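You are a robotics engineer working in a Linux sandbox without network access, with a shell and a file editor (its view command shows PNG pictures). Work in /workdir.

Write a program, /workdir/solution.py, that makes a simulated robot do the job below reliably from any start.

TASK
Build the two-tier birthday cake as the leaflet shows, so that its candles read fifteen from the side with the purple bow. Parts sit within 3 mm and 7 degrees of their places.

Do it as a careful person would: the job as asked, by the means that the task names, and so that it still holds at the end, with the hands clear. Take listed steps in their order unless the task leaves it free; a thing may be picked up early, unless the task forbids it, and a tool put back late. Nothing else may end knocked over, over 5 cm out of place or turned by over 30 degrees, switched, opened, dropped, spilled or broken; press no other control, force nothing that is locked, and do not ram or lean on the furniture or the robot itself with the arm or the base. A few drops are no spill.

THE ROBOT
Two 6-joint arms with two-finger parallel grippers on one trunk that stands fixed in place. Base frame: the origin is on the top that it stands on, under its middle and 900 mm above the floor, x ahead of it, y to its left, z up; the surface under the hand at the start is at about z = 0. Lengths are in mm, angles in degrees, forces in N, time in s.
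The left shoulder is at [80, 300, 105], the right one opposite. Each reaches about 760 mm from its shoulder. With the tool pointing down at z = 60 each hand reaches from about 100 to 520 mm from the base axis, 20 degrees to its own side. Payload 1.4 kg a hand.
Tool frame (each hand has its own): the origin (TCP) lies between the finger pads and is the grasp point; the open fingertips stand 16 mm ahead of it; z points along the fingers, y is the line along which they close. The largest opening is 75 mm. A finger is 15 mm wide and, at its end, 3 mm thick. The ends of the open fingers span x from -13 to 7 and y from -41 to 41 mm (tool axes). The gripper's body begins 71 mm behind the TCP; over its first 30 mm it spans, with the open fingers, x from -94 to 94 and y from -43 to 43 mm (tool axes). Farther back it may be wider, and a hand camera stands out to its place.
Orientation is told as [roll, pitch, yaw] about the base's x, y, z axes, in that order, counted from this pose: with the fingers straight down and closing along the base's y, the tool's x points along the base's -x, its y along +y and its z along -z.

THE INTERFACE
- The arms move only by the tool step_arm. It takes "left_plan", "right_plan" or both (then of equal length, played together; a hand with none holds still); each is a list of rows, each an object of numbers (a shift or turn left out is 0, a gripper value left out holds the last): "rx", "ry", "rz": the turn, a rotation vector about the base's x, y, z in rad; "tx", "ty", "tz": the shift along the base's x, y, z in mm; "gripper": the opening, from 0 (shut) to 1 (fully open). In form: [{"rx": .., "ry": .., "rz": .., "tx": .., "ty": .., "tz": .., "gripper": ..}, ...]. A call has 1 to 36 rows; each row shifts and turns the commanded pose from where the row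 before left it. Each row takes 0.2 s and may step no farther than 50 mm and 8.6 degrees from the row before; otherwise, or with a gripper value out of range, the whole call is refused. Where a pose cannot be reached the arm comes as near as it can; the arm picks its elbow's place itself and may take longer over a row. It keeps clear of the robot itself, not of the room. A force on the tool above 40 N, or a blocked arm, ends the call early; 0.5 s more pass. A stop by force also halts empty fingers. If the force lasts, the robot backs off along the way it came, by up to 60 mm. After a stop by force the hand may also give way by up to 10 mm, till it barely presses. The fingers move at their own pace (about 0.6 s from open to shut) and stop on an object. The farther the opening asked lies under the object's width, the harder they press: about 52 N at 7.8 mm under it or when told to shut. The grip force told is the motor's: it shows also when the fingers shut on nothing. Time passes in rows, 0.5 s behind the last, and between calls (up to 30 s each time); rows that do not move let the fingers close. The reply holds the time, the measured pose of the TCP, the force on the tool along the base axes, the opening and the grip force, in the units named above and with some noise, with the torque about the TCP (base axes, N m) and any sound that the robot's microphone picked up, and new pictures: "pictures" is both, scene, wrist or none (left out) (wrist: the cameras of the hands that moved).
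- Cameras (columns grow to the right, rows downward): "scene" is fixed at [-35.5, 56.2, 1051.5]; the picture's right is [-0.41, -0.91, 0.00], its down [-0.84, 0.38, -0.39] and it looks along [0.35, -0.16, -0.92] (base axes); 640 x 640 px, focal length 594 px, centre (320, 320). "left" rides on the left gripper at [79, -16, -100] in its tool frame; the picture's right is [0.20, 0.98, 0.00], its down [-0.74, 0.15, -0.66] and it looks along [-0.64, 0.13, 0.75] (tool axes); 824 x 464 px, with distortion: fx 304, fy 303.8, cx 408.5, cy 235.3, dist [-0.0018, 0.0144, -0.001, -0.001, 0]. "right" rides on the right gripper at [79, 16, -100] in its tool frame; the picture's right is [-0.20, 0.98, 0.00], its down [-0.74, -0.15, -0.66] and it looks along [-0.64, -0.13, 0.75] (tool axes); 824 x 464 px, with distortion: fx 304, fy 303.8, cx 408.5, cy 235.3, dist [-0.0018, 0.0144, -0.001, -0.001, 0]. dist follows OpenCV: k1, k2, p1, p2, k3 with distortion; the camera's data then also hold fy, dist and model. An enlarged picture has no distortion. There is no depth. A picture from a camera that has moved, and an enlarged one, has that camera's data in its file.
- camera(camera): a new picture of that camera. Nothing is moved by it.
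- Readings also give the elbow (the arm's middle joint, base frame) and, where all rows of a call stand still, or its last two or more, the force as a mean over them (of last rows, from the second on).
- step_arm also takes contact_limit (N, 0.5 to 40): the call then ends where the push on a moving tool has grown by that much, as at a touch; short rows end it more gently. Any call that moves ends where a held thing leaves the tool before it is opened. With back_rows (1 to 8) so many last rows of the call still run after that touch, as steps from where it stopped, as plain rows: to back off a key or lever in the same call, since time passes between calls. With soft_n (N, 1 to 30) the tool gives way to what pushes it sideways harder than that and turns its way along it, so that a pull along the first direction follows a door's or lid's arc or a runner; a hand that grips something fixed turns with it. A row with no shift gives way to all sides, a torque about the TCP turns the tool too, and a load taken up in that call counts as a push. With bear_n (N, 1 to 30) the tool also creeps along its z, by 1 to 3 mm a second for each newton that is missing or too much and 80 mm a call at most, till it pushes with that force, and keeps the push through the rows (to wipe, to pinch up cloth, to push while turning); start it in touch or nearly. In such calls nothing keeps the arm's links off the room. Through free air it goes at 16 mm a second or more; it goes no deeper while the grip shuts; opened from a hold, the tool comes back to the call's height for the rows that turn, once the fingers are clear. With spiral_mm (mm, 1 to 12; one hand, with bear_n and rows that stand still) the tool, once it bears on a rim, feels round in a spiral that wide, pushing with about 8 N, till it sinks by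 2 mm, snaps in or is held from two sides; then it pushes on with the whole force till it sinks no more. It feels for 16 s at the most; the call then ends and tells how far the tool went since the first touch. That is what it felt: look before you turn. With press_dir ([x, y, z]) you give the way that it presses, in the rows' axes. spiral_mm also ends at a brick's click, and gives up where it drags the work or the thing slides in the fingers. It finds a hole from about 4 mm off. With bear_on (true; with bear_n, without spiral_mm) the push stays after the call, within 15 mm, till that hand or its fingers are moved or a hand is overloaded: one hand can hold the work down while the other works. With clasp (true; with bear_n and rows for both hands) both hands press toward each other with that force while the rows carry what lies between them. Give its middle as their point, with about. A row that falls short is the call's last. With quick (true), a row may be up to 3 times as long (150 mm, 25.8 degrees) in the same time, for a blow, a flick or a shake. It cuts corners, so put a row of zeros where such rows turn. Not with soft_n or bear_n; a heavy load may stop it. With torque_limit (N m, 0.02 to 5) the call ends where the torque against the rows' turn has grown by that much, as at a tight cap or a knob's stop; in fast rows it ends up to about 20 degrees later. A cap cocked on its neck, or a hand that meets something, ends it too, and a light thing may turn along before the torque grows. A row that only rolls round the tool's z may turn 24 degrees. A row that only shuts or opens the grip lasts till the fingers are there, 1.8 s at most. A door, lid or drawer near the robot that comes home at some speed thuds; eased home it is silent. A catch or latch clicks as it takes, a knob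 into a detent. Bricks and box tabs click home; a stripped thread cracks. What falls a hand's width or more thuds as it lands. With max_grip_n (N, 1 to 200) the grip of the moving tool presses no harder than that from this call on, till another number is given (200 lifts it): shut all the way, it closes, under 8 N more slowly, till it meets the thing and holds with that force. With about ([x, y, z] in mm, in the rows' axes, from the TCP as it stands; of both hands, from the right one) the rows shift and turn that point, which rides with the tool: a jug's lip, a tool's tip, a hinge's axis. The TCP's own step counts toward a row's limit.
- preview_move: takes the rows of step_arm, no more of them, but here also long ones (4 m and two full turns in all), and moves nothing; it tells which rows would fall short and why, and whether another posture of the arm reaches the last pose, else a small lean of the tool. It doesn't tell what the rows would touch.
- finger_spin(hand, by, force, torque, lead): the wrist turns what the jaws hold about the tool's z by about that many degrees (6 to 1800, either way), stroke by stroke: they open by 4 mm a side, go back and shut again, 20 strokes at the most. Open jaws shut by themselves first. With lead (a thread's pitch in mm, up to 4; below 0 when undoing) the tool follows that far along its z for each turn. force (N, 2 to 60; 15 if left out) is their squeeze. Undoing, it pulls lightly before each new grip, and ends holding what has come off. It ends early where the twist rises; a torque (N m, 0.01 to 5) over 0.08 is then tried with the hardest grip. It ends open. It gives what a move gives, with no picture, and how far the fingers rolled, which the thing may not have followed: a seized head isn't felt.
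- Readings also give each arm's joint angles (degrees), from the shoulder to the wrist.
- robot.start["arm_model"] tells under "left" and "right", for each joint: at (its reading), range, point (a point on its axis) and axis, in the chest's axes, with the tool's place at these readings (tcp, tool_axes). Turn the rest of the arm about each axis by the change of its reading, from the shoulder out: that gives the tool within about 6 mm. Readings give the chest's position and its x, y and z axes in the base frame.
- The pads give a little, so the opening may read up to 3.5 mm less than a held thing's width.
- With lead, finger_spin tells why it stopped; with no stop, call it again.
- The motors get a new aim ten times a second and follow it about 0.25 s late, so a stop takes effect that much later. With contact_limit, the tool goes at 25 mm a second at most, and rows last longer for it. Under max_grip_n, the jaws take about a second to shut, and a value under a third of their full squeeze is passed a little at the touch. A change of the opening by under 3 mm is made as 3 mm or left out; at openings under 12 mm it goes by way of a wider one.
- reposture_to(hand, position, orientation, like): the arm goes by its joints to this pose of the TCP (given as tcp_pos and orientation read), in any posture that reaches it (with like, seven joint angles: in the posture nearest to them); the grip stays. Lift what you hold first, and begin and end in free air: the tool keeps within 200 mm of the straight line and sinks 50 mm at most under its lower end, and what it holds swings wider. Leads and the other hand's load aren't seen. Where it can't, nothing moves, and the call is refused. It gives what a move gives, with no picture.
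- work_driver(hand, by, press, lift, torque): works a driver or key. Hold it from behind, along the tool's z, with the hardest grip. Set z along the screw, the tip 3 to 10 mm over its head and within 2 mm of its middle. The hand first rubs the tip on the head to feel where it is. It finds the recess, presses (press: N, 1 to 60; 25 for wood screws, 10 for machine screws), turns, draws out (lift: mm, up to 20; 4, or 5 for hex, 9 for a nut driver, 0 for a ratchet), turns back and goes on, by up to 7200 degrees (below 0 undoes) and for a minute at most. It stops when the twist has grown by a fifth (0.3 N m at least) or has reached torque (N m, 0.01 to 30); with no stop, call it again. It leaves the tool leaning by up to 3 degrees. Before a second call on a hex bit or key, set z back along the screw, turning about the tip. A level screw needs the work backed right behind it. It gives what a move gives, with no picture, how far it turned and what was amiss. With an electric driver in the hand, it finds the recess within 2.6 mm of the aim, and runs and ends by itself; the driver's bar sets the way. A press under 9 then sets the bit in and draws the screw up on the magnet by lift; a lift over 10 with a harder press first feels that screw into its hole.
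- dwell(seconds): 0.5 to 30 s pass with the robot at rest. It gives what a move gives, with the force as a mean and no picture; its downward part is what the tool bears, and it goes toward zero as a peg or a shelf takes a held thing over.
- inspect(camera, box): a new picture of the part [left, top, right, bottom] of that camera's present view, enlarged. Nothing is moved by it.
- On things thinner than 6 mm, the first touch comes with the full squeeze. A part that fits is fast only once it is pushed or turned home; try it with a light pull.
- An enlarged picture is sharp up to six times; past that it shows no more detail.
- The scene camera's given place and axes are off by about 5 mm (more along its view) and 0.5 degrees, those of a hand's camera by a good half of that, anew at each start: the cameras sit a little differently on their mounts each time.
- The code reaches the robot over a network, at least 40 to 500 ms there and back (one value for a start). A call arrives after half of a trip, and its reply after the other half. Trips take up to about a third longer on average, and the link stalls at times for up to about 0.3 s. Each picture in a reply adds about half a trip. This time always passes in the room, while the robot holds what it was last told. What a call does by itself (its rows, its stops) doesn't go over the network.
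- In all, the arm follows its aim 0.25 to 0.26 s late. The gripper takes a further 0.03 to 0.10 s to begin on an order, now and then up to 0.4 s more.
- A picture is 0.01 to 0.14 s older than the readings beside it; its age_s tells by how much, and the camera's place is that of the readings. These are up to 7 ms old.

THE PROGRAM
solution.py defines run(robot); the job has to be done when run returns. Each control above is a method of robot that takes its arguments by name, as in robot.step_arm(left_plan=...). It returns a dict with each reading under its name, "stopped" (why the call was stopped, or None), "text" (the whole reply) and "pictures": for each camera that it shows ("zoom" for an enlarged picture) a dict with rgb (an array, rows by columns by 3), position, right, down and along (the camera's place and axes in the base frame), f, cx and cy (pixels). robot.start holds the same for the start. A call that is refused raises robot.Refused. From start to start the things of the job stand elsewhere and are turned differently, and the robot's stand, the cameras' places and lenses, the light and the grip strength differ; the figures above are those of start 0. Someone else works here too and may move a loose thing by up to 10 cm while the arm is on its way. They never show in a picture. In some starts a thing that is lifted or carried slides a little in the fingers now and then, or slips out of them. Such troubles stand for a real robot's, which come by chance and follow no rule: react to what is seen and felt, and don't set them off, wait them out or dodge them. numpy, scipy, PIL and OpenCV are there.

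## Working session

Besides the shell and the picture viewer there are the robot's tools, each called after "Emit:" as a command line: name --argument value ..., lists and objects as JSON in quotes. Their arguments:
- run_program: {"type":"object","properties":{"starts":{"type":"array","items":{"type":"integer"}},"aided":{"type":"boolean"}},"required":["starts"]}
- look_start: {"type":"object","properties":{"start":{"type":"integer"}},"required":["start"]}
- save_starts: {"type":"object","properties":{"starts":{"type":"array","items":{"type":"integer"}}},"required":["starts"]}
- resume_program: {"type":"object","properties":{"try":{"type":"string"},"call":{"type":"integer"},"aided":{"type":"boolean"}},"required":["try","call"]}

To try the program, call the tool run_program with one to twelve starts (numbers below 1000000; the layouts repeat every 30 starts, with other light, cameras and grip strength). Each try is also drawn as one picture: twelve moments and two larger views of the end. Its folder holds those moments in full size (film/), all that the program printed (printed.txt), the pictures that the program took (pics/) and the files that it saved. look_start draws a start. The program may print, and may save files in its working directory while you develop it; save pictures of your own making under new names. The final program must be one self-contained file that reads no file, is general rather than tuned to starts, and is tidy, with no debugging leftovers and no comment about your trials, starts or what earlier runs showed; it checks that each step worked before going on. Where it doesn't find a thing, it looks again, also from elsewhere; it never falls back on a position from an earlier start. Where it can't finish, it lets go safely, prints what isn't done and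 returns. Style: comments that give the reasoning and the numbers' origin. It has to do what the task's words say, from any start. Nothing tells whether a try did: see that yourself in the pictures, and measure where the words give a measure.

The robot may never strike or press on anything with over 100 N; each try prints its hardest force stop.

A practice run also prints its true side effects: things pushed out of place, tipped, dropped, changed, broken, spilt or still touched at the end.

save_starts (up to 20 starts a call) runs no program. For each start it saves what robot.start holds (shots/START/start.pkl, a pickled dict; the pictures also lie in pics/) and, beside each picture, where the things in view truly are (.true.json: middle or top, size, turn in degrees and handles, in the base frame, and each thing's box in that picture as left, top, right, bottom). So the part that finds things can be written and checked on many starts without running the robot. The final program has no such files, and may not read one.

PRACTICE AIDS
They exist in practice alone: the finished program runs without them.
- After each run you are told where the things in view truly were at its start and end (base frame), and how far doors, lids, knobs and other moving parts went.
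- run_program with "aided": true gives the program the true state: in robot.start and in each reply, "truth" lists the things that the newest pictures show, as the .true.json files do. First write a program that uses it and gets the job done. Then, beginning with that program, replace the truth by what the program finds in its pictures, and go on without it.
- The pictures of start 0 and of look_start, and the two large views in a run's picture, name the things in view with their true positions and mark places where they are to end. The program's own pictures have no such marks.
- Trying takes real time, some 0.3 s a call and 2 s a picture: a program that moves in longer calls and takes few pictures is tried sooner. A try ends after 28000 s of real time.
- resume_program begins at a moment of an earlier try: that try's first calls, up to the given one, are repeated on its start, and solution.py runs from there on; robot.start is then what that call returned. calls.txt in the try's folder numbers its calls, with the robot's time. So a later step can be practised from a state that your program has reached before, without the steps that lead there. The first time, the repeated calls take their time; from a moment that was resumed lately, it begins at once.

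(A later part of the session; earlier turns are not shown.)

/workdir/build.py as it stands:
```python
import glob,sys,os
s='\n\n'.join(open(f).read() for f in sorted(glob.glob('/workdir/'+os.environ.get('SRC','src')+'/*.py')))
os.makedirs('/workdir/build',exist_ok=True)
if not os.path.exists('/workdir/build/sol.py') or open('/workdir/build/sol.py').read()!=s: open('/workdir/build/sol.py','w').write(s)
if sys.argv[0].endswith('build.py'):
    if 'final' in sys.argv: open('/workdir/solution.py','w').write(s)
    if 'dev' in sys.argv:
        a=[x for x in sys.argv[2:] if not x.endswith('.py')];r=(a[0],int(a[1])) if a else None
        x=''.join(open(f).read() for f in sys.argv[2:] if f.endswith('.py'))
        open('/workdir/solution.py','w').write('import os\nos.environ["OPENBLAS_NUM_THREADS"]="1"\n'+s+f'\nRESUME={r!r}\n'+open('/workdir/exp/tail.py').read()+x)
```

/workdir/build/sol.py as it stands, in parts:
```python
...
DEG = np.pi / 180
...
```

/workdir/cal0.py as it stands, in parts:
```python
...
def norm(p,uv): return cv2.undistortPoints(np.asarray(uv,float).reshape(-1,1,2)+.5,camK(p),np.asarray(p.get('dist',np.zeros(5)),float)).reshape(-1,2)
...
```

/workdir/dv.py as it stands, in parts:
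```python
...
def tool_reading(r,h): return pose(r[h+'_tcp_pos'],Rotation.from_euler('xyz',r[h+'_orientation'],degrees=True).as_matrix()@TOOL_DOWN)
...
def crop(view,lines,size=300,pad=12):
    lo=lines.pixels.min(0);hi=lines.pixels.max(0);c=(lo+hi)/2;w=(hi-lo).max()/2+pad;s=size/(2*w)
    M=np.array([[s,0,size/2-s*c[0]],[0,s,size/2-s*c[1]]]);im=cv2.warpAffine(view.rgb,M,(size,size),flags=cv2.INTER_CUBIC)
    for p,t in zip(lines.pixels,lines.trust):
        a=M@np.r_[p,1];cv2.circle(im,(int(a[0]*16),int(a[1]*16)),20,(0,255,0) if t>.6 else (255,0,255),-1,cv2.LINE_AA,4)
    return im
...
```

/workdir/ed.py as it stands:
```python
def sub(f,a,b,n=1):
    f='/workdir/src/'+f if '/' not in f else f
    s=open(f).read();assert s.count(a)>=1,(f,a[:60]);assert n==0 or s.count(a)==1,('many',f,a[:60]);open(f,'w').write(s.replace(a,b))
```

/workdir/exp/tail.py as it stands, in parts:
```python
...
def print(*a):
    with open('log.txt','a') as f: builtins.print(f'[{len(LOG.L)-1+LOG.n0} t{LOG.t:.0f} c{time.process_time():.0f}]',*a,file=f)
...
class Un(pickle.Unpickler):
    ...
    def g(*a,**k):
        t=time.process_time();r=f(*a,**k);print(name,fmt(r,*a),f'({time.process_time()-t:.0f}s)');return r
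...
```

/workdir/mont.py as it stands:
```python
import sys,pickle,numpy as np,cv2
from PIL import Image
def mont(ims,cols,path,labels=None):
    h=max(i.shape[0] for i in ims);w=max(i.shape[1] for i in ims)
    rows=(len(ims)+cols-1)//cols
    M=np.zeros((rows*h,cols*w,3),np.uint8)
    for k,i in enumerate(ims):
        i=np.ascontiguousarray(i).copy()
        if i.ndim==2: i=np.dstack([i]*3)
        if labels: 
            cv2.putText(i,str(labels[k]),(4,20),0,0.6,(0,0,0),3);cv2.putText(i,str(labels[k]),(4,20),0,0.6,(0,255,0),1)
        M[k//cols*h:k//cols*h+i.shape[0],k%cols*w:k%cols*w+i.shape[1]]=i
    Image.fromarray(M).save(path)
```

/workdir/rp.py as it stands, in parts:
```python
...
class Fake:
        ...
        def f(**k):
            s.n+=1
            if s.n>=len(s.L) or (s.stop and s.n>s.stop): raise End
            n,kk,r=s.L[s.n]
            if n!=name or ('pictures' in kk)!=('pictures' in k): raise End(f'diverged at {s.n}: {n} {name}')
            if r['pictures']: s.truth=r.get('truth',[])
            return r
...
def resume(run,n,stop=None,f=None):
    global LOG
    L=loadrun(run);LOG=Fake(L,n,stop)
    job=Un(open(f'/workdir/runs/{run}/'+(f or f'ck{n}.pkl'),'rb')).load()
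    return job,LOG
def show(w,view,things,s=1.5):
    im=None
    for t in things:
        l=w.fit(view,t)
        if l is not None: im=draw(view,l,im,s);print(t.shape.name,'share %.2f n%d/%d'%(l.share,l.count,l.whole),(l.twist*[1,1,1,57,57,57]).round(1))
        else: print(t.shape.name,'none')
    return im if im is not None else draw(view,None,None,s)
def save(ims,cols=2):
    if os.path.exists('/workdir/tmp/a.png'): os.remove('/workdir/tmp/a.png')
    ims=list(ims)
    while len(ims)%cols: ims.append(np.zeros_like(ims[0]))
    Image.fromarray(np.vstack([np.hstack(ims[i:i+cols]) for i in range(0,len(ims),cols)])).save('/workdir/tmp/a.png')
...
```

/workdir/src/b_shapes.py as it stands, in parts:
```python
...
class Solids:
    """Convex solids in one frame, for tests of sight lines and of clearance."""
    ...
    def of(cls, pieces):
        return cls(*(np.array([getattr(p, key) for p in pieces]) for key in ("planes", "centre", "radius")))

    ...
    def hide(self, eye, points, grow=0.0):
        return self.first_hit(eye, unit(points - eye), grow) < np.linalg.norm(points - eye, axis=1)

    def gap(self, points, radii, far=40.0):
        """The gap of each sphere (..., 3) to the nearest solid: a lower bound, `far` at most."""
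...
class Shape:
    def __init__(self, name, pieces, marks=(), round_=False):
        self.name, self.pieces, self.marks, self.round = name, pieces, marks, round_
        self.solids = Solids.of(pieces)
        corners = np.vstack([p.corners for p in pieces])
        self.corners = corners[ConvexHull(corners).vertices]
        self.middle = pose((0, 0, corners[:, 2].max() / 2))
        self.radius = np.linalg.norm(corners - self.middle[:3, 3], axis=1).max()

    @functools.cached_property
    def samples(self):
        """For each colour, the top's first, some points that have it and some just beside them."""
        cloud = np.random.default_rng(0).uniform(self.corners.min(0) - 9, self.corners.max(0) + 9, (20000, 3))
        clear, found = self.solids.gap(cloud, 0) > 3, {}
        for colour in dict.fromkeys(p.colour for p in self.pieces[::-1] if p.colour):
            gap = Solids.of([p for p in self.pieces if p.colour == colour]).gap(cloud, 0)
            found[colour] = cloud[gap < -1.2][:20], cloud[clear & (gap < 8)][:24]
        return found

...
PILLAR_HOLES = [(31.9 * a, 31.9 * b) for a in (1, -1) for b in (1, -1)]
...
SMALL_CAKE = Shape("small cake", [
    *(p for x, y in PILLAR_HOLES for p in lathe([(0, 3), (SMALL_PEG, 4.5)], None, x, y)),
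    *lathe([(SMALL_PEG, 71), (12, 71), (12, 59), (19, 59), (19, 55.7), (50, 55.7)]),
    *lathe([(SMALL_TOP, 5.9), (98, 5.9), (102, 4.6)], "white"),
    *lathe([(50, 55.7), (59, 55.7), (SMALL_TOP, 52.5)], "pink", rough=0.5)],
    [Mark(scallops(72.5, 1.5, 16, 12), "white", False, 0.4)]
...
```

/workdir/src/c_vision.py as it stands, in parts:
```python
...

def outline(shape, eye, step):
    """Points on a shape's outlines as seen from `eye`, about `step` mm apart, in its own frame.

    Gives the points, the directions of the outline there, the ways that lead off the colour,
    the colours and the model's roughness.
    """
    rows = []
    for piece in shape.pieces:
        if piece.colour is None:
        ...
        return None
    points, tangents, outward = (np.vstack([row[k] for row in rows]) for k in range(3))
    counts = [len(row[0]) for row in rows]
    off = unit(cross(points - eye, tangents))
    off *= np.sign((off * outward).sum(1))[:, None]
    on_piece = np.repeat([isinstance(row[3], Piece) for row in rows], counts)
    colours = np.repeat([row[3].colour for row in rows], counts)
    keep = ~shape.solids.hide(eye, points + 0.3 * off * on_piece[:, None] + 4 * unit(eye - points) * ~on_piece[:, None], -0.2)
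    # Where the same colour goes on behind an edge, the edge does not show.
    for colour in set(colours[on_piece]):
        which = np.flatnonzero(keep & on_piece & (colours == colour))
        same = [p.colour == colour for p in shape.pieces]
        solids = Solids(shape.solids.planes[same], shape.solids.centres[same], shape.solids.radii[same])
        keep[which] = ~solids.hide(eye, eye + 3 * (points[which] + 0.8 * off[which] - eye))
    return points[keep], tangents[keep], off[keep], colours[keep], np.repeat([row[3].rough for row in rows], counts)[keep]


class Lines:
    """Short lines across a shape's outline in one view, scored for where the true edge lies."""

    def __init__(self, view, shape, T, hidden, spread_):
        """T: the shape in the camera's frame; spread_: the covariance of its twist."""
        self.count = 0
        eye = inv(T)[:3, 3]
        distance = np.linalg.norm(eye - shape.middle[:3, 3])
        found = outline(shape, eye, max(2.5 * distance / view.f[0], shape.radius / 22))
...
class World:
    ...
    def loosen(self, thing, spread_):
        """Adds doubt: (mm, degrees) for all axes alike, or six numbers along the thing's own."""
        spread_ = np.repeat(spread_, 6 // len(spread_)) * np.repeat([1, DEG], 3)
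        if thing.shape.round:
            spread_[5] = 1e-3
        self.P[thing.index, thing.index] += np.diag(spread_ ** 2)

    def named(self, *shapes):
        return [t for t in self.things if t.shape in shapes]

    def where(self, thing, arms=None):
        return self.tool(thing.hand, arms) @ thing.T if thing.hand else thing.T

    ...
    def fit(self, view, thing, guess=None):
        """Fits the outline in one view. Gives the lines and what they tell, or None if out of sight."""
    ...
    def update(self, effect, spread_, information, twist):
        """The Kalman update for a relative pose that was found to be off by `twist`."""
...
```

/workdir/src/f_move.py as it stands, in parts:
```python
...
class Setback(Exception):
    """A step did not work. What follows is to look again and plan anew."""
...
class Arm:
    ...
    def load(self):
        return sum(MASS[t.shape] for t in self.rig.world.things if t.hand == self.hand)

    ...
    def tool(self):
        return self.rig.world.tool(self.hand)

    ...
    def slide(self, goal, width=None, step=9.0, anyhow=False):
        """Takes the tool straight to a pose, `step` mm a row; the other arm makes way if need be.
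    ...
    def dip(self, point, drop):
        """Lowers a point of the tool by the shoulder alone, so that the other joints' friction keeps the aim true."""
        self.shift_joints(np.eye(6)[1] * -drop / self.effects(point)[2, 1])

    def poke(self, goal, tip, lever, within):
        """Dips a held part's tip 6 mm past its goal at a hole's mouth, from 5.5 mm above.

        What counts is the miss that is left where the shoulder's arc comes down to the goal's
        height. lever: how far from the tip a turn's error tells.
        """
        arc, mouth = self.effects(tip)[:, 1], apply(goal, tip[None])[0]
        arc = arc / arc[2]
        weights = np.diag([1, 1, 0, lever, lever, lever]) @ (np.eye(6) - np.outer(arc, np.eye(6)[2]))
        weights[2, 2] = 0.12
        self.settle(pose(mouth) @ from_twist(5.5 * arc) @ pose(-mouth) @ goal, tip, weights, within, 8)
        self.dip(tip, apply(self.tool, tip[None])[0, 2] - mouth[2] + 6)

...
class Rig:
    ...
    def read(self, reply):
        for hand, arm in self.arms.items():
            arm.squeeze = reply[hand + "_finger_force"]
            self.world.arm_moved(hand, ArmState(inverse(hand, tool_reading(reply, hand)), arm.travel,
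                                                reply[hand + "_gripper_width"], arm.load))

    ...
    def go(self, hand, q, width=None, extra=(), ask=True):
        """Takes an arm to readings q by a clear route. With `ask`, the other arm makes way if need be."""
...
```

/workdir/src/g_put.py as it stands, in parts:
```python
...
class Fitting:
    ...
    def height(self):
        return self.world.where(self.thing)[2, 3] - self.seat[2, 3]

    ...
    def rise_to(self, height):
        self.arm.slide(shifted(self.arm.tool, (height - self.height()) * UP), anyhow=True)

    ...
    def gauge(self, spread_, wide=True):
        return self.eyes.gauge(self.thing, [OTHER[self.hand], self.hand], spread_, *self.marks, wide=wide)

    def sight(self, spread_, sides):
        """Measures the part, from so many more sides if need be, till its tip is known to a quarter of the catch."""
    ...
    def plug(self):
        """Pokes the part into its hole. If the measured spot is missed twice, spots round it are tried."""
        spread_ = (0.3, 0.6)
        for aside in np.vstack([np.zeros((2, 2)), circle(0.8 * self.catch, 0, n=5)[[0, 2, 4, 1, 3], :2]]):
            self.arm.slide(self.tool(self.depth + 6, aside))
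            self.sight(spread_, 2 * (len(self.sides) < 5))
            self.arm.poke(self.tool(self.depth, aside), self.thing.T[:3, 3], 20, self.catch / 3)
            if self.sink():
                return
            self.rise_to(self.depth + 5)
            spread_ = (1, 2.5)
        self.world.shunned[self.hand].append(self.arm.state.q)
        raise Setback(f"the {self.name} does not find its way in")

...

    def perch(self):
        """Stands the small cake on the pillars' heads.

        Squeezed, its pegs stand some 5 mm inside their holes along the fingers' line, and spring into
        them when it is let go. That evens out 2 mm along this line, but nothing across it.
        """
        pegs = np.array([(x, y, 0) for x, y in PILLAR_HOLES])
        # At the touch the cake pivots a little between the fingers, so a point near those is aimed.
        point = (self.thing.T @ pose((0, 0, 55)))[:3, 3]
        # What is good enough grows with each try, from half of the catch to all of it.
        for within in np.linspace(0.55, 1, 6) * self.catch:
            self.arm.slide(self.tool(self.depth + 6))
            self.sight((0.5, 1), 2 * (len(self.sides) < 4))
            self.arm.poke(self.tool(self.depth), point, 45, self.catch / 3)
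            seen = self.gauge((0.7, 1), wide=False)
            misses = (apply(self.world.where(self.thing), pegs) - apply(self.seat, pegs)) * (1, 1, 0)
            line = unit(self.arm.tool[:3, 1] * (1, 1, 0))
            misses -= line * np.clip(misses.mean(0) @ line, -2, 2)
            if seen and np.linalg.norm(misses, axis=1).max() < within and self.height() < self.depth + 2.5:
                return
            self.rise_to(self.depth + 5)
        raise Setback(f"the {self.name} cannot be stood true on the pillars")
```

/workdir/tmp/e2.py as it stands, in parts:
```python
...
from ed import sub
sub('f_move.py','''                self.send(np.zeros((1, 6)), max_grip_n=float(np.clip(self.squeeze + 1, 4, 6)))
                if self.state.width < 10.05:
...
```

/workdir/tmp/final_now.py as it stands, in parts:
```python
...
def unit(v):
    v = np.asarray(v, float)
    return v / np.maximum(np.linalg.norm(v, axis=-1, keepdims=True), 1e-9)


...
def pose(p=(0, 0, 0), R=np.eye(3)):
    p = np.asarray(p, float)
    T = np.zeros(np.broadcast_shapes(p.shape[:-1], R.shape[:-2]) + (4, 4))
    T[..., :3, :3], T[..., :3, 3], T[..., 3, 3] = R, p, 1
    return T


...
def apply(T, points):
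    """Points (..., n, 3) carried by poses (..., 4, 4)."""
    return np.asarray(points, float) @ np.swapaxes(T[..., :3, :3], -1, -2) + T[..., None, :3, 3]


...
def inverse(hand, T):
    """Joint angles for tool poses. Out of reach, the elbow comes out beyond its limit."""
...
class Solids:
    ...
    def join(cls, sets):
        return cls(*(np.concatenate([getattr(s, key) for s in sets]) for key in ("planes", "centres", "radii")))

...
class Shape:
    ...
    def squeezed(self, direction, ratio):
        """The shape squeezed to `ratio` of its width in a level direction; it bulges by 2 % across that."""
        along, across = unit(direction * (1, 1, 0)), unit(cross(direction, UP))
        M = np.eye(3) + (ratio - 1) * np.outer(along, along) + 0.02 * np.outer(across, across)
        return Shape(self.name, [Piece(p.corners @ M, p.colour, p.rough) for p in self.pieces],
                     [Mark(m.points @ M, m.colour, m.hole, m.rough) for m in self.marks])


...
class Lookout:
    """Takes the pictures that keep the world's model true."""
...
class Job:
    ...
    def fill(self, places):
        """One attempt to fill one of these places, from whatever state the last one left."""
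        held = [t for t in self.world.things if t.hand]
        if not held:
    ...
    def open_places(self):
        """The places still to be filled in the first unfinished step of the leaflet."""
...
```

```bash
cd /workdir && cat > tmp/e3.py <<'EOF'
import sys;sys.path.insert(0,'/workdir')
from ed import sub
sub('c_vision.py','''    # Where the same colour goes on behind an edge, the edge does not show.
''','''    # A seam with a piece of no known colour is no edge. Nor is one behind which the same colour goes on.
    keep &= ~on_piece | (shape.part(None).gap(points, 0) > 0.3)
''')
sub('c_vision.py','''        same = [p.colour == colour for p in shape.pieces]
        solids = Solids(shape.solids.planes[same], shape.solids.centres[same], shape.solids.radii[same])
        keep[which] = ~solids.hide(''','''        keep[which] = ~shape.part(colour).hide(''')
sub('b_shapes.py','''    @functools.cached_property
    def samples(self):''','''    def part(self, colour):
        which = [p.colour == colour for p in self.pieces]
        return Solids(self.solids.planes[which], self.solids.centres[which], self.solids.radii[which])

    @functools.cached_property
    def samples(self):''')
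sub('b_shapes.py',"gap = Solids.of([p for p in self.pieces if p.colour == colour]).gap(cloud, 0)","gap = self.part(colour).gap(cloud, 0)")
sub('f_move.py','''    def poke(self, goal, tip, lever, within):
        """Dips a held part's tip 6 mm past its goal at a hole's mouth, from 5.5 mm above.
''','''    def poke(self, goal, tip, lever, within, past):
        """Dips a held part's tip so far past its goal at a hole's mouth, from 5.5 mm above.
''')
sub('f_move.py',"[0, 2] - mouth[2] + 6)","[0, 2] - mouth[2] + past)")
sub('g_put.py',"self.thing.T[:3, 3], 20, self.catch / 3)","self.thing.T[:3, 3], 20, self.catch / 3, 6)")
s=open('src/g_put.py').read()
a=s.index('    def perch(self):')
s=s[:a]+'''    def perch(self):
        """Holds the small cake just above the pillars' heads: at a touch, the eased arm would push it on.

        Squeezed, its pegs stand up to 8 mm inside their holes along the fingers' line, and spring into
        them when it is let go. That evens out 1.5 mm along this line, but nothing across it.
        """
        pegs, aside = np.array([(x, y, 0) for x, y in PILLAR_HOLES]), np.zeros(2)
        # What is good enough grows with each try, from half of the catch to all of it.
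        for within in np.linspace(0.5, 1, 8) * self.catch:
            self.arm.slide(self.tool(self.depth + 7, aside))
            self.sight((0.5, 1), 2 * (len(self.sides) < 4))
            self.arm.poke(self.tool(self.depth + 1.5, aside), self.thing.T[:3, 3], 45, self.catch / 3, 0)
            if self.height() > self.depth + 3:
                self.arm.dip(self.thing.T[:3, 3], self.height() - self.depth - 1.5)
            seen = self.gauge((0.5, 0.7), wide=False)
            misses = (apply(self.world.where(self.thing), pegs) - apply(self.seat, pegs)) * (1, 1, 0)
            aside = np.clip(aside - 0.3 * misses.mean(0)[:2], -3, 3)
            line = unit(self.arm.tool[:3, 1] * (1, 1, 0))
            misses -= line * np.clip(misses.mean(0) @ line, -1.5, 1.5)
            if seen and np.linalg.norm(misses, axis=1).max() < within and self.height() < self.depth + 3.5:
                return
            self.rise_to(self.depth + 6)
        raise Setback(f"the {self.name} cannot be stood true on the pillars")
'''
open('src/g_put.py','w').write(s)
EOF
python3 tmp/e3.py; cat > tmp/t4.py <<'EOF'
import sys;sys.path.insert(0,'/workdir')
from rp import *
# shares of the small cake and the crown with the new outline, at checkpoints
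for run,n in (('027_start195',660),('027_start195',699),('027_start184',None)):
    if n is None:
        print(sorted(int(f[2:-4]) for f in os.listdir('runs/'+run) if f.startswith('ck')));continue
    job,LOG=resume(run,n);w=job.world
    for v in job.rig.views:
        sm=w.named(SMALL_CAKE)[0];P=w.P.copy();w.loosen(sm,(1.5,3));l=w.fit(v,sm);w.P=P
        print(v.hand,l and (round(l.share,2),l.count,l.found,l.twist.round(2)))
EOF
python3 tmp/t4.py;  grep -v "  see" runs/027_start184/log.txt | awk '{n=substr($1,2)+0; if(n>=774&&n<=912)print}' | cut -c1-190 | head -70
```

```text
left (0.54, 162, {np.str_('icing'): np.float64(0.6025496799089964), np.str_('white'): np.float64(0.481603059870991), np.str_('pink'): np.float64(0.5220871234047633)}, array([-1.25, -2.26, -1.25,  0.06,  0.  , -0.02]))
right (0.37, 112, {np.str_('icing'): np.float64(0.5891157604759379), np.str_('white'): np.float64(0.30578558476162687), np.str_('pink'): np.float64(0.2294819800166391)}, array([-1.99, -1.1 , -0.3 , -0.01,  0.07, -0.  ]))
left (0.36, 177, {np.str_('icing'): np.float64(0.49720326887768973), np.str_('white'): np.float64(0.3033828271645437), np.str_('pink'): np.float64(0.2647513125870968)}, array([ 0.06,  1.73,  1.16,  0.11, -0.08, -0.02]))
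right (0.35, 112, {np.str_('icing'): np.float64(0.42547871241862056), np.str_('white'): np.float64(0.33794308220246044), np.str_('pink'): np.float64(0.297810111953002)}, array([ 0.71,  0.33, -2.26,  0.02, -0.07, -0.05]))
[66, 105, 146, 186, 231, 340, 415, 439, 508, 550, 612, 717, 774, 843, 896, 903, 907, 911, 915, 919, 923, 927, 931, 932, 936, 940]
[774 t1545 c108] sits small cake True [ 2.9 -1.  -0.3] tilt 0.4 yaw 0.7
[774 t1545 c108] sits small cake True [ 2.9 -1.  -0.3] tilt 0.4 yaw 0.7
[774 t1545 c108] sits small cake True [ 2.9 -1.  -0.3] tilt 0.4 yaw 0.7
[774 t1545 c108] checkpoint 774
[774 t1545 c109] plan_pick crown right cost 2.7 w36 z62 lean 50 at None from [ 234. -549.    9.] tilt 0 (1s)
[790 t1574 c109] shut (35.9, 26.4) (0s)
[793 t1578 c109] gauge g (0s)
[793 t1578 c109] plan_held crown right cost 0.5 w38 z57 lean 51 at None (0s)
[798 t1594 c109] change_side True (0s)
[800 t1596 c110] gauge g doubt 0.74 (0s)
[802 t1601 c110] change_side True (0s)
[804 t1604 c110] gauge g doubt 0.25 (0s)
[808 t1608 c110] gauge g doubt 0.25 (0s)
[817 t1621 c110] poke (array([-0.2,  8.8, -1.9]), [-1.4, 1.0, 0.6]) (0s)
[824 t1629 c110] gauge g doubt 0.24 (0s)
[833 t1641 c110] poke (array([ 3.7,  9. , -1.6]), [-1.9, 1.5, -1.1]) (0s)
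[840 t1649 c111] gauge g doubt 0.24 (0s)
[840 t1649 c111] SETBACK the crown sits otherwise in the fingers than was planned for
[842 t1652 c111] the crown sits otherwise in the fingers than was planned for
[843 t1653 c111] checkpoint 843
[843 t1653 c111] plan_held crown right cost 0.7 w38 z57 lean 63 at None (0s)
[844 t1653 c111] refused right [  9. -37.  89.  82.  61.  72.] 1 is at the shoulder); short by 8.0 mm and 2.0 degrees; another posture of the a
[850 t1670 c111] change_side True (0s)
[852 t1672 c111] gauge g doubt 0.72 (0s)
[855 t1684 c112] change_side True (0s)
[857 t1687 c112] gauge g doubt 0.31 (0s)
[861 t1692 c112] gauge g doubt 0.48 (0s)
[870 t1704 c112] poke (array([10.2,  9.1, -2.3]), [-2.8, 0.7, -1.1]) (0s)
[888 t1728 c112] gauge g doubt 0.37 (0s)
[890 t1730 c112] let go [ -0.4 -16.6   1.4] [1.8, -0.9, 4.1]
[896 t1737 c113] sits crown True [-2.  -2.3  1.2] tilt 0.3 
[896 t1737 c113] sits crown True [-2.  -2.3  1.2] tilt 0.3 
[896 t1737 c113] sits crown True [-2.  -2.3  1.2] tilt 0.3 
[896 t1737 c113] checkpoint 896
[896 t1737 c113] plan_pick candle 5 right cost 15.2 w12 z42 lean 50 at None from [ 167. -443.   10.] tilt 2 (0s)
[897 t1737 c114] refused right [  1. -14. 101.  85.  70.  89.] 1 is at the shoulder); short by 15.0 mm and 2.0 degrees; another posture of the 
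[901 t1750 c115] refused right [  1. -14. 101.  85.  71.  88.] 1 is at the shoulder); short by 13.0 mm and 2.0 degrees; another posture of the 
[902 t1750 c115] refused right [  1. -14. 101.  85.  71.  88.] 1 is at the shoulder); short by 14.0 mm and 2.0 degrees; another posture of the 
[903 t1750 c116] refused right [  1. -14. 101.  85.  71.  88.] 1 is at the shoulder); short by 13.0 mm and 2.0 degrees; another posture of the 
[903 t1750 c116] SETBACK no clear route for the right arm
[903 t1750 c116] no clear route for the right arm
[903 t1750 c116] checkpoint 903
[903 t1750 c117] plan_pick candle 5 right cost 15.5 w12 z44 lean 10 at None from [ 167. -443.   10.] tilt 2 (1s)
[904 t1750 c117] refused right [  0. -14. 100.  85.  71.  89.] 1 is at the shoulder); short by 14.0 mm and 1.0 degrees; another posture of the 
[905 t1750 c119] refused right [  1. -13. 100.  85.  71.  89.] 1 is at the shoulder); short by 14.0 mm and 2.0 degrees; another posture of the 
[906 t1750 c119] refused right [  0. -13. 100.  85.  71.  89.] 1 is at the shoulder); short by 15.0 mm and 1.0 degrees; another posture of the 
[907 t1750 c120] refused right [  1. -14. 100.  85.  71.  89.] 1 is at the shoulder); short by 15.0 mm and 1.0 degrees; another posture of the 
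[907 t1750 c120] SETBACK no clear route for the right arm
[907 t1750 c120] no clear route for the right arm
[907 t1750 c120] checkpoint 907
[907 t1750 c121] plan_pick candle 5 right cost 15.6 w12 z43 lean 40 at None from [ 167. -443.   10.] tilt 2 (0s)
[908 t1750 c122] refused right [  1. -14. 100.  85.  71.  89.] 1 is at the shoulder); short by 13.0 mm and 2.0 degrees; another posture of the 
[909 t1750 c123] refused right [  1. -14. 100.  85.  71.  89.] 1 is at the shoulder); short by 13.0 mm and 2.0 degrees; another posture of the 
[910 t1750 c124] refused right [  1. -14. 100.  85.  71.  89.] 1 is at the shoulder); short by 13.0 mm and 2.0 degrees; another posture of the 
[911 t1750 c125] refused right [  1. -14. 101.  85.  71.  89.] 1 is at the shoulder); short by 13.0 mm and 2.0 degrees; another posture of the 
[911 t1750 c125] SETBACK no clear route for the right arm
[911 t1750 c125] no clear route for the right arm
[911 t1750 c125] checkpoint 911
[911 t1750 c125] plan_pick candle 5 right cost 15.8 w12 z44 lean 10 at None from [ 167. -443.   10.] tilt 2 (0s)
[912 t1750 c126] refused right [  1. -14. 100.  85.  71.  89.] 1 is at the shoulder); short by 14.0 mm and 1.0 degrees; another posture of the 
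```

```bash
cd /workdir && cat > tmp/t5.py <<'EOF'
import sys,os;sys.path.insert(0,'/workdir');os.environ['SRC']='src_bak_027'
from rp import *
import re
src=open('src/c_vision.py').read();new={};new.update(sol.__dict__)
exec(src[src.index('def outline'):src.index('class Lines')],new)
def part(self,colour):
    which=[p.colour==colour for p in self.pieces];return Solids(self.solids.planes[which],self.solids.centres[which],self.solids.radii[which])
Shape.part=part;old=sol.outline
job,LOG=resume('027_start195',561,660);w=job.world;g=Lookout.gauge;ims=[]
import copy
def gauge(self,thing,hands,sp,*b,**k):
    r=g(self,thing,hands,sp,*b,**k)
    if len(hands)>1 and LOG.n in (597,601,610,616,621,651,657):
        st=(w.P.copy(),thing.looks,copy.deepcopy(w.rng));sol.outline=new['outline'];w.loosen(thing,(1.5,2))
        for v in self.rig.views[-2:]:
            out=[]
            for ra in (.76,.8,.83,.86,.9,.95):
                thing.looks=SMALL_CAKE.squeezed(thing.T[1,:3],ra);l=w.fit(v,thing);out.append(l)
            print(LOG.n,v.hand,w.arms['right'].width,[round(l.share,2) for l in out],r)
            if LOG.n in (601,616,651): ims.append(crop(v,max(out,key=lambda l:l.share),400))
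        w.P,thing.looks,w.rng=st;sol.outline=old
    return r
Lookout.gauge=gauge
try: job.fill(job.open_places())
except (End,Setback) as e: print('end',e,LOG.n)
save(ims,3)
EOF
python3 tmp/t5.py
```

```text
597 left 9.5 [0.6, 0.68, 0.8, 0.64, 0.57, 0.42] {'pink', 'white'}
597 right 9.5 [0.55, 0.81, 0.8, 0.72, 0.6, 0.4] {'pink', 'white'}
601 left 9.5 [0.59, 0.69, 0.82, 0.77, 0.58, 0.41] {'pink', 'white'}
601 right 9.5 [0.58, 0.69, 0.85, 0.78, 0.48, 0.44] {'pink', 'white'}
610 left 9.7 [0.63, 0.7, 0.82, 0.7, 0.59, 0.42] {'pink', 'white'}
610 right 9.7 [0.62, 0.75, 0.85, 0.83, 0.54, 0.43] {'pink', 'white'}
616 left 9.5 [0.63, 0.72, 0.86, 0.86, 0.69, 0.42] set()
616 right 9.5 [0.5, 0.74, 0.8, 0.8, 0.59, 0.45] set()
621 left 9.5 [0.66, 0.71, 0.74, 0.75, 0.75, 0.75] {'pink', 'white'}
621 right 9.5 [0.64, 0.79, 0.88, 0.84, 0.65, 0.44] {'pink', 'white'}
651 left 9.5 [0.66, 0.73, 0.74, 0.76, 0.75, 0.65] set()
651 right 9.5 [0.67, 0.82, 0.9, 0.84, 0.69, 0.44] set()
657 left 9.5 [0.54, 0.56, 0.56, 0.61, 0.58, 0.49] set()
657 right 9.5 [0.6, 0.7, 0.81, 0.78, 0.6, 0.43] set()
end the small cake cannot be made out above its place 659
```

View /workdir/tmp/a.png

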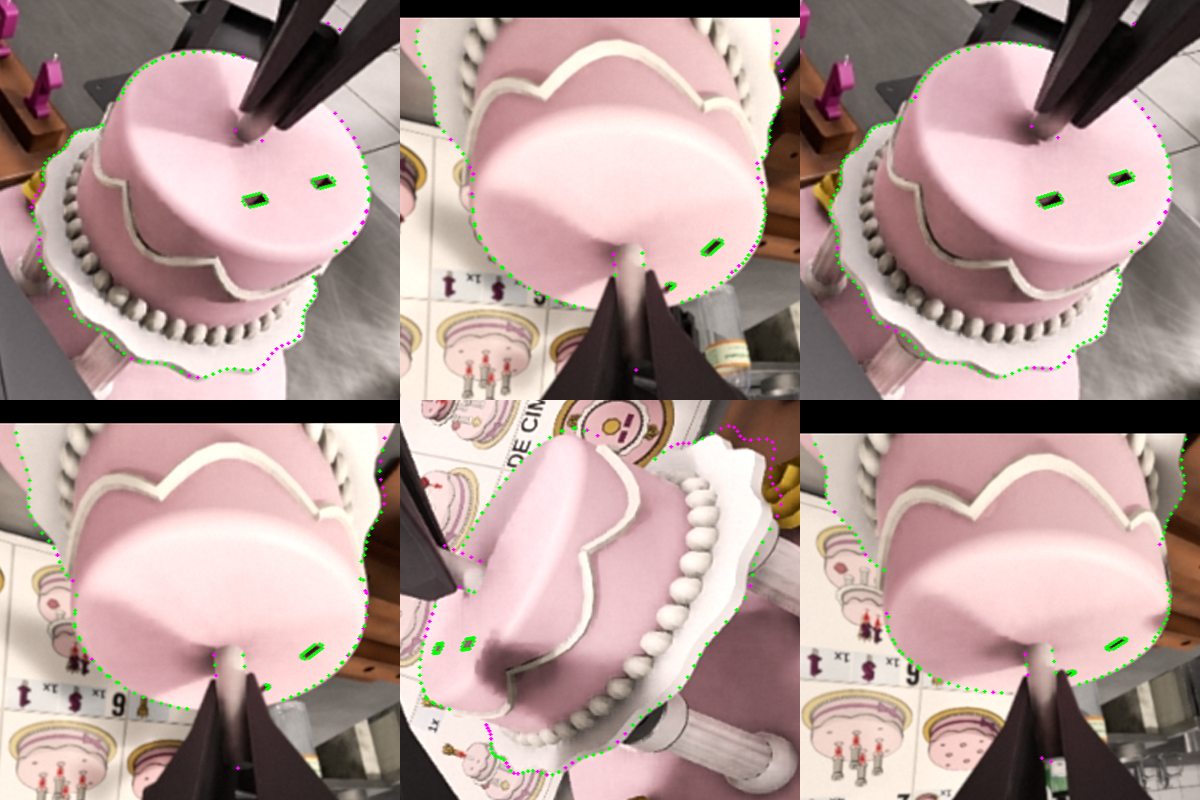

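```bash
cd /workdir && python3 - <<'EOF'
import pickle
L=pickle.load(open('runs/027_start184/log.pkl','rb'))
for i in list(range(805,819))+[844,886,887,888,889,890,893,894,897]:
    n,k,r=L[i];t=' '.join(l for l in r['text'].split('\n') if not l.startswith(('left_','right_','time','chest')))
    rows=k.get('right_plan',[]);import numpy as np
    s=np.array([[x.get(c,0) for c in('tx','ty','tz')] for x in rows]).reshape(-1,3).sum(0).round(1)
    print(i,n[:4],s,r.get('right_tcp_pos'),r.get('right_joint angles'),r.get('right_force'),t[:330] if n!='step_arm' else t[:t.find('right joints')][:100],[(x['centre'],x['tilt']) for x in r.get('truth',[]) if 'crown' in x['name']])
EOF
awk '{n=substr($1,2)+0; if(n>=888&&n<=896)print}' runs/027_start184/log.txt | cut -c1-150; grep -h refused runs/027*/log.txt | sed 's/.*refused//' | cut -c1-90 | awk '{k=$1" "$2$3$4; if(!(k in s)){s[k]=1;print}}' | head -70
```

```text
805 prev [ 1.2 -7.1 -2.6] None None None every row is in reach [([276.0, -119.0, 281.0], 0)]
806 step [ 1.8 -6.6 -2.2] [271.0, -130.0, 303.9] [20.5, -20.6, 0.0, 91.0, 67.9, 50.4, -36.9] [1.6, 0.7, 3.0]  [([273.0, -123.0, 272.0], 1)]
807 step [0. 0. 0.] [271.6, -129.6, 303.7] [20.5, -20.6, 0.0, 91.1, 67.7, 50.4, -36.9] [1.7, 1.4, 1.9] left joints allow a turn about the tool's z of: [190.0, -40.0 [([274.0, -123.0, 272.0], 1)]
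808 step [0 0 0] [271.6, -129.6, 303.6] [20.5, -20.6, 0.0, 91.1, 67.7, 50.4, -36.9] [1.1, -0.6, 2.4]  [([274.0, -123.0, 272.0], 1)]
809 step [-6.4 -2.1  2.4] [268.9, -130.7, 308.5] [17.8, -21.4, 0.0, 91.9, 67.7, 45.1, -39.8] [1.0, 0.7, 3.1]  [([271.0, -122.0, 278.0], 5)]
810 step [ 5.1 -1.9  6.7] [269.6, -131.7, 309.1] [17.4, -21.4, 0.0, 91.9, 67.7, 44.9, -39.9] [0.0, 0.8, -1.2]  [([272.0, -123.0, 278.0], 5)]
811 step [-0.4  0.6  1.4] [269.7, -131.6, 309.3] [17.4, -21.4, 0.0, 91.9, 67.7, 44.9, -39.9] [-0.6, 0.1, -0.9]  [([272.0, -123.0, 278.0], 5)]
812 step [-0.7  0.7  1.3] [269.9, -130.9, 311.9] [17.5, -21.7, 0.0, 91.9, 67.0, 44.9, -39.6] [1.2, 0.1, 0.8]  [([273.0, -122.0, 281.0], 5)]
813 step [-1.7  0.3 -8.5] [269.1, -129.9, 311.5] [17.8, -21.7, 0.0, 91.9, 67.0, 45.0, -39.0] [1.1, -1.4, 1.5]  [([273.0, -122.0, 281.0], 5)]
814 step [-1.   0.8 -2.9] [267.8, -128.9, 309.4] [18.5, -21.7, 0.0, 92.0, 67.0, 45.9, -38.3] [1.2, -2.2, 2.7]  [([271.0, -122.0, 279.0], 5)]
815 step [-1.1  0.8 -1.4] [267.5, -128.7, 307.7] [18.6, -21.7, 0.0, 92.4, 67.0, 46.0, -38.2] [1.0, -1.7, 3.3]  [([271.0, -122.0, 277.0], 4)]
816 step [-5.  -1.3  7.3] [265.8, -128.1, 307.1] [19.3, -21.8, 0.0, 92.3, 67.2, 46.8, -37.8] [1.1, -1.6, -2.2]  [([269.0, -121.0, 276.0], 4)]
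817 step [ 13.4   6.8 -17.2] [273.7, -122.3, 298.8] [18.5, -19.1, 0.0, 92.5, 66.8, 44.0, -39.0] [-1.4, 1.0, 0.6]  [([274.0, -116.0, 269.0], 3)]
818 step [ 3.   3.9 -2.4] [278.1, -119.6, 297.1] [17.7, -17.7, 0.0, 92.6, 66.6, 41.4, -40.8] [-0.4, -0.1, 0.9]  [([278.0, -114.0, 267.0], 3)]
844 prev [ 5.9 -5.4 -7.1] None None None right hand would fall short: row 8 (row 8: joint 4 at its end (1 is at the shoulder); short by 8.0 mm and 2.0 degrees; another posture of the arm reaches the last pose) [([269.0, -119.0, 288.0], 3)]
886 step [-3.5  6.2  3.1] [274.0, -118.1, 260.5] [12.4, -22.6, 0.0, 109.7, 55.3, 27.7, -49.4] [-1.5, 1.1, 0.0]  [([274.0, -110.0, 232.0], 7)]
887 step [0. 0. 0.] [274.4, -118.2, 260.5] [12.4, -22.6, 0.0, 109.7, 55.3, 27.6, -49.9] [-1.8, 2.0, 0.8] left joints allow a turn about the tool's z of: [10.0, -220.0 [([275.0, -110.0, 232.0], 7)]
888 step [0 0 0] [274.3, -118.1, 260.7] [12.3, -22.6, 0.0, 109.7, 55.3, 27.5, -50.0] [-1.4, 1.8, 0.7]  [([275.0, -110.0, 232.0], 7)]
889 prev [-2.6 -1.1 -4.5] None None None every row is in reach [([275.0, -110.0, 232.0], 7)]
890 step [-3.2  2.2  1.2] [274.1, -117.1, 259.9] [11.6, -22.6, 0.0, 110.8, 54.7, 24.9, -53.2] [1.8, -0.9, 4.1]  [([275.0, -108.0, 232.0], 9)]
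893 prev [  1.8 -37.5   6.5] None None None every row is in reach [([278.0, -101.0, 231.0], 1)]
894 step [  0.8 -34.7  14.2] [274.4, -150.2, 269.9] [1.3, -13.7, 0.0, 100.4, 86.9, 17.8, -90.4] [-2.3, 2.0, -2.1]  [([278.0, -101.0, 231.0], 0)]
897 prev [-107.9 -258.9 -205.2] None None None right hand would fall short: row 1, 2, 3, 4 (row 1: joint 4 at its end (1 is at the shoulder); short by 15.0 mm and 2.0 degrees; another posture of the arm reaches the last pose) [([278.0, -101.0, 231.0], 0)]
[888 t1728 c112]   see r small cake  0.81 n79/184 s5.2 [-2.2  2.9 -0.2  0.2  0.1 -0.8] err [-1.1  2.6  0.2] tilt 0/1
[888 t1728 c112]   see l crown right 0.96 n61/80 s1.2 [ 1.5  0.4  0.8  2.1 -1.6 -0. ] err [-0.9 -2.1  1.4] tilt 8/7
[888 t1728 c112]   see r crown right 0.61 n65/93 s3.8 [-1.8 -0.  -0.4  0.1  0.7 -0. ] err [-2.3 -2.8  0.9] tilt 7/7
[888 t1728 c112] gauge g doubt 0.37 (0s)
[890 t1730 c112] let go [ -0.4 -16.6   1.4] [1.8, -0.9, 4.1]
[895 t1736 c112]   see l small cake  0.36 n179/262 s1.0 [-0.   0.2 -0.1  0.   0.   0. ] err [-1.1  1.6  0.2] tilt 0/0
[895 t1736 c112]   see l crown  0.18 n64/80 s1.5 [-0.1  1.5 -1.2  0.5  0.2 -0. ] err [ -4.4 -21.5   0.2] tilt 0/0
[896 t1737 c113]   see r small cake  0.87 n55/185 s0.6 [-0.2  0.3 -0.3  0.1  0.  -0. ] err [-1.1  1.6  0.2] tilt 0/0
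[896 t1737 c113]   see r crown  0.70 n97/98 s3.0 [2.9 1.3 1.2 0.3 0.2 0. ] err [ -2.5 -19.6   1.4] tilt 0/0
[896 t1737 c113] sits crown True [-2.  -2.3  1.2] tilt 0.3 
[896 t1737 c113] sits crown True [-2.  -2.3  1.2] tilt 0.3 
[896 t1737 c113] sits crown True [-2.  -2.3  1.2] tilt 0.3 
[896 t1737 c113] checkpoint 896
[896 t1737 c113] plan_pick candle 5 right cost 15.2 w12 z42 lean 50 at None from [ 167. -443.   10.] tilt 2 (0s)
 right [ 31. -27. 137.  68. -42.   3.] row 14: the arm would meet the robot's body; short 
 left [-20. -13. 128.  63.   2.  -8.] row 14: the arm would meet the other arm; short by 3
 left [-12. -30. 137.  54. -11.  -4.] row 13: the arm would meet the robot's body; short b
 left [-25. -14. 129.  63.  -7. -62.] row 21: the arm would meet the other arm; short by 9
 left [-21.  -9. 117.  76. -13. -17.] row 15: the arm would meet the other arm; short by 4
 right [ 80.  48.  54.  62. -39.  29.] row 33: the arm would meet the other arm; short by 
 right [ 80.  35.  62.  54. -30.  64.] row 12: the arm would meet the other arm; short by 
 right [ 74.  45.  43.  62. -18.  85.] row 7: the arm would meet the other arm; short by 2
 right [  9. -37.  89.  82.  61.  72.] 1 is at the shoulder); short by 8.0 mm and 2.0 degr
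 right [  1. -14. 101.  85.  70.  89.] 1 is at the shoulder); short by 15.0 mm and 2.0 deg
 right [  0. -14. 100.  85.  71.  89.] 1 is at the shoulder); short by 14.0 mm and 1.0 deg
 right [  1. -13. 100.  85.  71.  89.] 1 is at the shoulder); short by 14.0 mm and 2.0 deg
 right [  0. -13. 100.  85.  71.  89.] 1 is at the shoulder); short by 15.0 mm and 1.0 deg
 right [ 69.  18. 104.  19.   6.  11.] row 35: the arm would meet the other arm; short by 
 right [ 60.   8.  97.  63. -20. -25.] row 29: the arm would meet the other arm; short by 
 right [ 57.   8. 102.  42. -50. -16.] row 33: the arm would meet the other arm; short by 
 right [ 62.  11. 101.  48.  11.   9.] row 20: the arm would meet the other arm; short by 
 right [ 71.  16. 105.  34. -48. -14.] row 36: the arm would meet the other arm; short by 
 right [ 72.  16. 110.  16. -66.  29.] row 5: the arm would meet the other arm; short by 4
 right [ 29. -47. 138.  51.  26.  14.] row 21: the arm would meet the robot's body; short 
 right [ 83.  15.  83.  68. -19.  17.] row 12: the arm would meet the other arm; short by 
 right [47. 33. 69. 49.  3. -1.] row 2: the arm would meet the other arm; short by 6.0 mm 
 left [ 26.  18. 131.  71. -58. -34.] row 28: the arm would meet the robot's body; short b
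 right [ 81.  34.  94. -23. -52. -47.] row 29: the arm would meet the other arm; short by 
 right [ 74.  32.  74.  37. -39. -34.] row 22: the arm would meet the other arm; short by 
 right [ 74.  35.  81.   8. -29. -49.] row 25: the arm would meet the other arm; short by 
 right [ 70.  31.  75.  30. -18. -58.] row 24: the arm would meet the other arm; short by 
 right [ 63.  33.  71.  34. -39. -82.] row 28: the arm would meet the other arm; short by 
 right [ 53.  39.  65.  20. -23. -77.] row 26: the arm would meet the other arm; short by 
 right [ 59.  34.  79.  11. -18. -62.] row 26: the arm would meet the other arm; short by 
 right [  56.   41.   59.   37.  -56. -101.] row 26: the arm would meet the other arm; sho
 left [-56.   4.  91.  76.  -5.   7.] row 23: the arm would meet the other arm; short by 6
 right [-29. -19. 129.  80.  57.  41.] row 19: the arm would meet the robot's body; short 
 right [ 23. -52. 133.  64. -11.  -1.] row 10: the arm would meet the robot's body; short 
 right [ 72.  33.  63.  65. -25. -58.] row 31: the arm would meet the other arm; short by 
```

```bash
cd /workdir && cat > tmp/t6.py <<'EOF'
import sys,os;sys.path.insert(0,'/workdir')
from dv import *
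def track(run,h):
    L=pickle.load(open(f'runs/{run}/log.pkl','rb'));aim=tool_reading(L[0][2],h);out=[]
    for i,(n,k,r) in enumerate(L):
        if n=='step_arm' and h+'_plan' in k:
            rows=k[h+'_plan']
            for x in rows:
                aim=pose(aim[:3,3]+[x.get(c,0) for c in('tx','ty','tz')],Rotation.from_rotvec([x.get(c,0) for c in('rx','ry','rz')]).as_matrix()@aim[:3,:3])
            if r['stopped'] or 'out of reach' in r['text']: aim=tool_reading(r,h)
            out.append((i,len(rows),inverse(h,aim)/DEG,inverse(h,tool_reading(r,h))/DEG,r))
        if n=='reposture_to' and k['hand']==h: aim=tool_reading(r,h)
    return out
if __name__=='__main__':
  for i,n,a,q,r in track(sys.argv[1],sys.argv[2]):
    if int(sys.argv[3])<=i<=int(sys.argv[4]) and n>1: print(i,n,q.round(1),(a-q).round(1))
EOF
python3 tmp/t6.py 027_start184 right 776 900
```

```text
776 36 [-29.    0.3 117.7  59.3 -50.7 -86.1] [-1.   2.  -2.1  3.9  0.7 -4. ]
777 2 [-29.9   1.  118.1  58.6 -52.  -88.2] [-0.9  1.7 -2.   4.2  0.9 -3.2]
780 3 [-32.7   1.  118.2  55.1 -51.6 -83.6] [-0.6  2.1 -2.4  4.6  2.4 -2.7]
781 2 [-32.4   1.  119.8  53.7 -51.5 -83.5] [-0.4  0.1 -2.   4.1  2.1 -2.5]
782 2 [-32.6  -0.1 119.8  53.7 -51.3 -83.5] [-0.7 -0.1 -2.5  4.1  2.6 -2.5]
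783 2 [-32.7  -0.  120.   53.4 -51.1 -83.4] [-0.8  1.7 -3.   4.7  2.8 -3. ]
786 3 [-34.7   1.9 120.   51.  -51.2 -83. ] [-0.9  2.  -2.3  4.1  2.2 -2.6]
787 2 [-34.5   1.9 121.2  50.1 -52.6 -81.7] [-0.5  1.6 -2.2  4.6  0.4 -2.4]
788 2 [-34.4   0.8 122.5  49.2 -52.1 -80.1] [-0.4  0.3 -2.1  4.2  2.4 -2.5]
789 2 [-34.7   1.  122.5  49.1 -51.3 -80.6] [-0.9  1.8 -3.3  4.8  2.7 -3.1]
790 6 [-34.6   1.1 122.5  49.4 -51.2 -81. ] [-0.9  1.7 -3.3  4.6  2.5 -2.7]
792 8 [-34.1  -2.3 113.1  60.5 -51.1 -80.6] [-0.1  0.5 -3.8  5.4  1.8 -2.8]
795 36 [  6.7 -18.2  84.   49.   14.6  46.4] [ 3.7 -0.6 -2.  -0.6 -5.1 -1.1]
796 12 [ 21.9 -17.9  86.4  70.1  38.6  36.8] [ 3.3  0.9 -1.3  0.7 -3.8 -4.1]
806 2 [ 20.6 -20.6  91.   67.8  39.4  36.8] [ 2.9 -0.2 -0.9 -1.3 -4.  -3.4]
809 2 [ 17.8 -21.4  92.   67.5  44.8  39.6] [ 2.8 -0.5 -0.8 -0.4 -3.8 -3.6]
810 2 [ 17.5 -21.3  91.9  67.7  45.1  39.9] [ 2.9 -0.8 -1.4 -1.5 -5.  -4. ]
811 2 [ 17.5 -21.4  91.9  67.6  45.2  39.9] [ 3.2 -0.8 -1.7 -1.5 -5.3 -4.2]
812 2 [ 17.5 -21.7  91.9  67.   45.2  39.6] [ 3.5 -0.6 -1.9 -1.  -5.7 -4.3]
813 2 [ 17.9 -21.7  92.   66.8  44.9  38.8] [ 3.6 -0.3 -1.  -0.3 -6.  -4.3]
814 2 [ 18.6 -21.7  92.2  66.8  44.   38.2] [ 3.4 -0.2 -0.9 -0.3 -5.8 -4.3]
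815 2 [ 18.7 -21.7  92.4  66.9  44.   38.1] [ 3.4 -0.2 -0.9 -0.2 -5.4 -3.9]
816 2 [ 19.4 -21.7  92.2  67.3  43.2  37.8] [ 3.5 -0.8 -2.1  0.5 -5.8 -4.3]
817 2 [ 18.6 -19.1  92.6  66.6  45.9  38.9] [ 2.5  0.7 -1.6  0.7 -4.5 -2.9]
818 2 [ 17.7 -17.7  92.6  66.5  48.6  40.7] [ 2.5  0.2 -0.8 -0.1 -4.  -3.5]
820 2 [ 16.8 -16.5  90.5  68.6  51.   43. ] [ 2.3  0.1 -2.5  0.4 -3.6 -3.6]
822 6 [ 22.2 -20.2  89.7  68.1  39.2  35.4] [ 3.4 -0.5 -2.5  0.1 -6.  -4.1]
825 2 [ 19.3 -22.5  94.5  63.8  44.1  35. ] [ 2.3 -0.6 -0.7 -1.1 -3.2 -3.5]
826 2 [ 18.  -23.2  94.5  63.4  44.8  36.2] [ 2.5 -0.5 -0.7 -1.1 -4.3 -3.1]
827 2 [ 18.2 -23.2  94.8  63.4  44.9  36.2] [ 3.3 -0.2 -1.3 -0.5 -4.7 -4.2]
828 2 [ 17.  -23.   95.   63.3  47.1  36.1] [ 2.9  0.4 -1.2 -0.2 -4.  -3.9]
829 2 [ 17.9 -23.   95.   63.3  47.2  36.2] [ 3.   0.  -1.  -0.3 -5.3 -3.5]
830 2 [ 17.2 -23.   95.   63.2  47.1  36.1] [ 2.5 -0.  -1.1 -0.2 -4.6 -3.9]
831 2 [ 17.5 -23.1  95.1  63.2  47.1  36. ] [ 3.4 -0.  -1.1 -0.2 -5.2 -3.4]
832 2 [ 17.9 -23.1  95.   63.3  47.1  37.2] [ 3.5 -0.9 -1.  -0.3 -5.7 -3.1]
833 2 [ 17.3 -19.6  95.1  63.   49.8  38.8] [ 2.4  0.3 -1.1  0.1 -4.4 -3.1]
834 2 [ 16.6 -18.4  95.2  62.9  52.5  40.4] [ 2.3  0.4 -1.2 -0.1 -4.2 -3.2]
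836 2 [ 15.6 -17.2  93.2  65.3  55.   42.9] [ 2.4  0.1 -2.7  0.1 -3.7 -3.7]
838 6 [ 18.5 -24.4  97.2  60.1  45.5  34.1] [ 3.6 -0.3 -1.2 -0.5 -6.3 -4.2]
842 3 [ 18.1 -23.2  93.9  62.6  47.   34.8] [ 2.5  0.8 -2.9  0.9 -3.9 -3. ]
843 3 [ 18.1 -23.2  93.8  62.8  46.9  34.7] [ 2.5  0.7 -2.8  0.7 -3.9 -3. ]
848 7 [ 10.8 -18.3  92.1  70.4  60.6  51.2] [ 2.5 -0.6  0.3 -3.7 -3.3 -6.2]
859 3 [ 11.1 -19.7  95.9  67.3  60.5  50.4] [ 3.2 -1.6  0.4 -3.4 -5.4 -5.9]
862 2 [ 10.4 -18.8  95.9  69.3  61.4  54. ] [ 2.3 -1.1  0.  -2.5 -3.2 -5.6]
863 2 [ 10.6 -18.8  95.9  69.5  61.6  54.5] [ 2.5 -1.6 -1.8 -2.4 -3.5 -5.2]
864 2 [ 10.8 -18.9  95.3  69.4  61.6  54.5] [ 2.7 -1.8 -1.6 -2.5 -3.7 -5.4]
865 2 [ 11.  -19.6  95.2  69.4  61.5  54.5] [ 3.  -1.5 -1.7 -2.9 -4.2 -5.8]
866 2 [ 11.3 -19.7  95.3  69.3  61.6  54.5] [ 3.1 -1.5 -1.8 -3.3 -4.7 -6.2]
867 2 [ 11.7 -19.9  94.9  69.2  61.5  53.9] [ 3.1 -1.4 -1.5 -3.6 -5.1 -6.1]
868 2 [ 11.1 -18.4  94.7  70.2  61.7  55. ] [ 2.4 -0.9 -0.6 -3.  -4.1 -5.9]
869 2 [ 11.8 -18.6  93.6  70.1  61.5  54.6] [ 3.  -2.2 -0.5 -4.2 -5.  -6.4]
870 2 [ 11.6 -13.8  93.4  70.7  64.1  58.1] [ 2.  -0.8 -0.4 -2.6 -4.2 -5.4]
871 2 [ 11.4 -11.6  93.2  71.9  66.8  62.2] [ 1.8 -1.3 -0.2 -2.9 -4.  -5.7]
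873 12 [ 14.1 -22.7 102.4  58.4  58.2  47.5] [ 2.8 -1.5 -0.1 -0.5 -5.9 -5.2]
875 6 [ 14.1 -22.4 102.8  60.1  58.2  48.2] [ 2.8 -0.6  0.3  0.3 -5.9 -5.9]
877 5 [ 14.1 -23.1 104.6  57.6  58.5  47.9] [ 2.9 -1.9  0.5 -1.8 -6.2 -5.6]
879 6 [ 14.4 -23.6 105.8  58.   58.1  47.2] [ 2.6 -1.7  0.3  0.3 -5.8 -4.9]
881 5 [ 14.4 -24.2 107.7  55.5  58.7  46.7] [ 2.5 -1.6  0.1 -1.7 -6.4 -4.5]
883 5 [ 14.6 -24.6 109.   56.4  58.4  47. ] [ 2.3 -1.  -0.1 -0.3 -6.1 -4.7]
885 5 [ 13.1 -24.2 109.5  55.3  59.2  46.9] [ 2.  -0.7  0.6 -3.1 -7.  -4.7]
886 2 [ 12.5 -22.6 109.7  55.1  62.2  49.3] [ 1.9 -0.7 -0.2 -1.9 -4.7 -4.2]
890 2 [ 11.7 -22.6 110.8  54.6  65.   53. ] [ 2.1 -2.3  1.2 -3.8 -4.3 -5.2]
891 2 [ 11.3 -22.3 111.   55.5  66.8  57.6] [ 1.9 -1.7 -0.  -2.9 -3.3 -6.2]
892 2 [ 11.2 -22.4 110.9  55.7  66.8  57.8] [ 2.  -1.6 -0.  -3.  -3.3 -6.4]
894 5 [  1.4 -13.8 100.5  86.5  72.2  90. ] [  0.9  -3.6   0.7  -7.   -1.1 -10.3]
```

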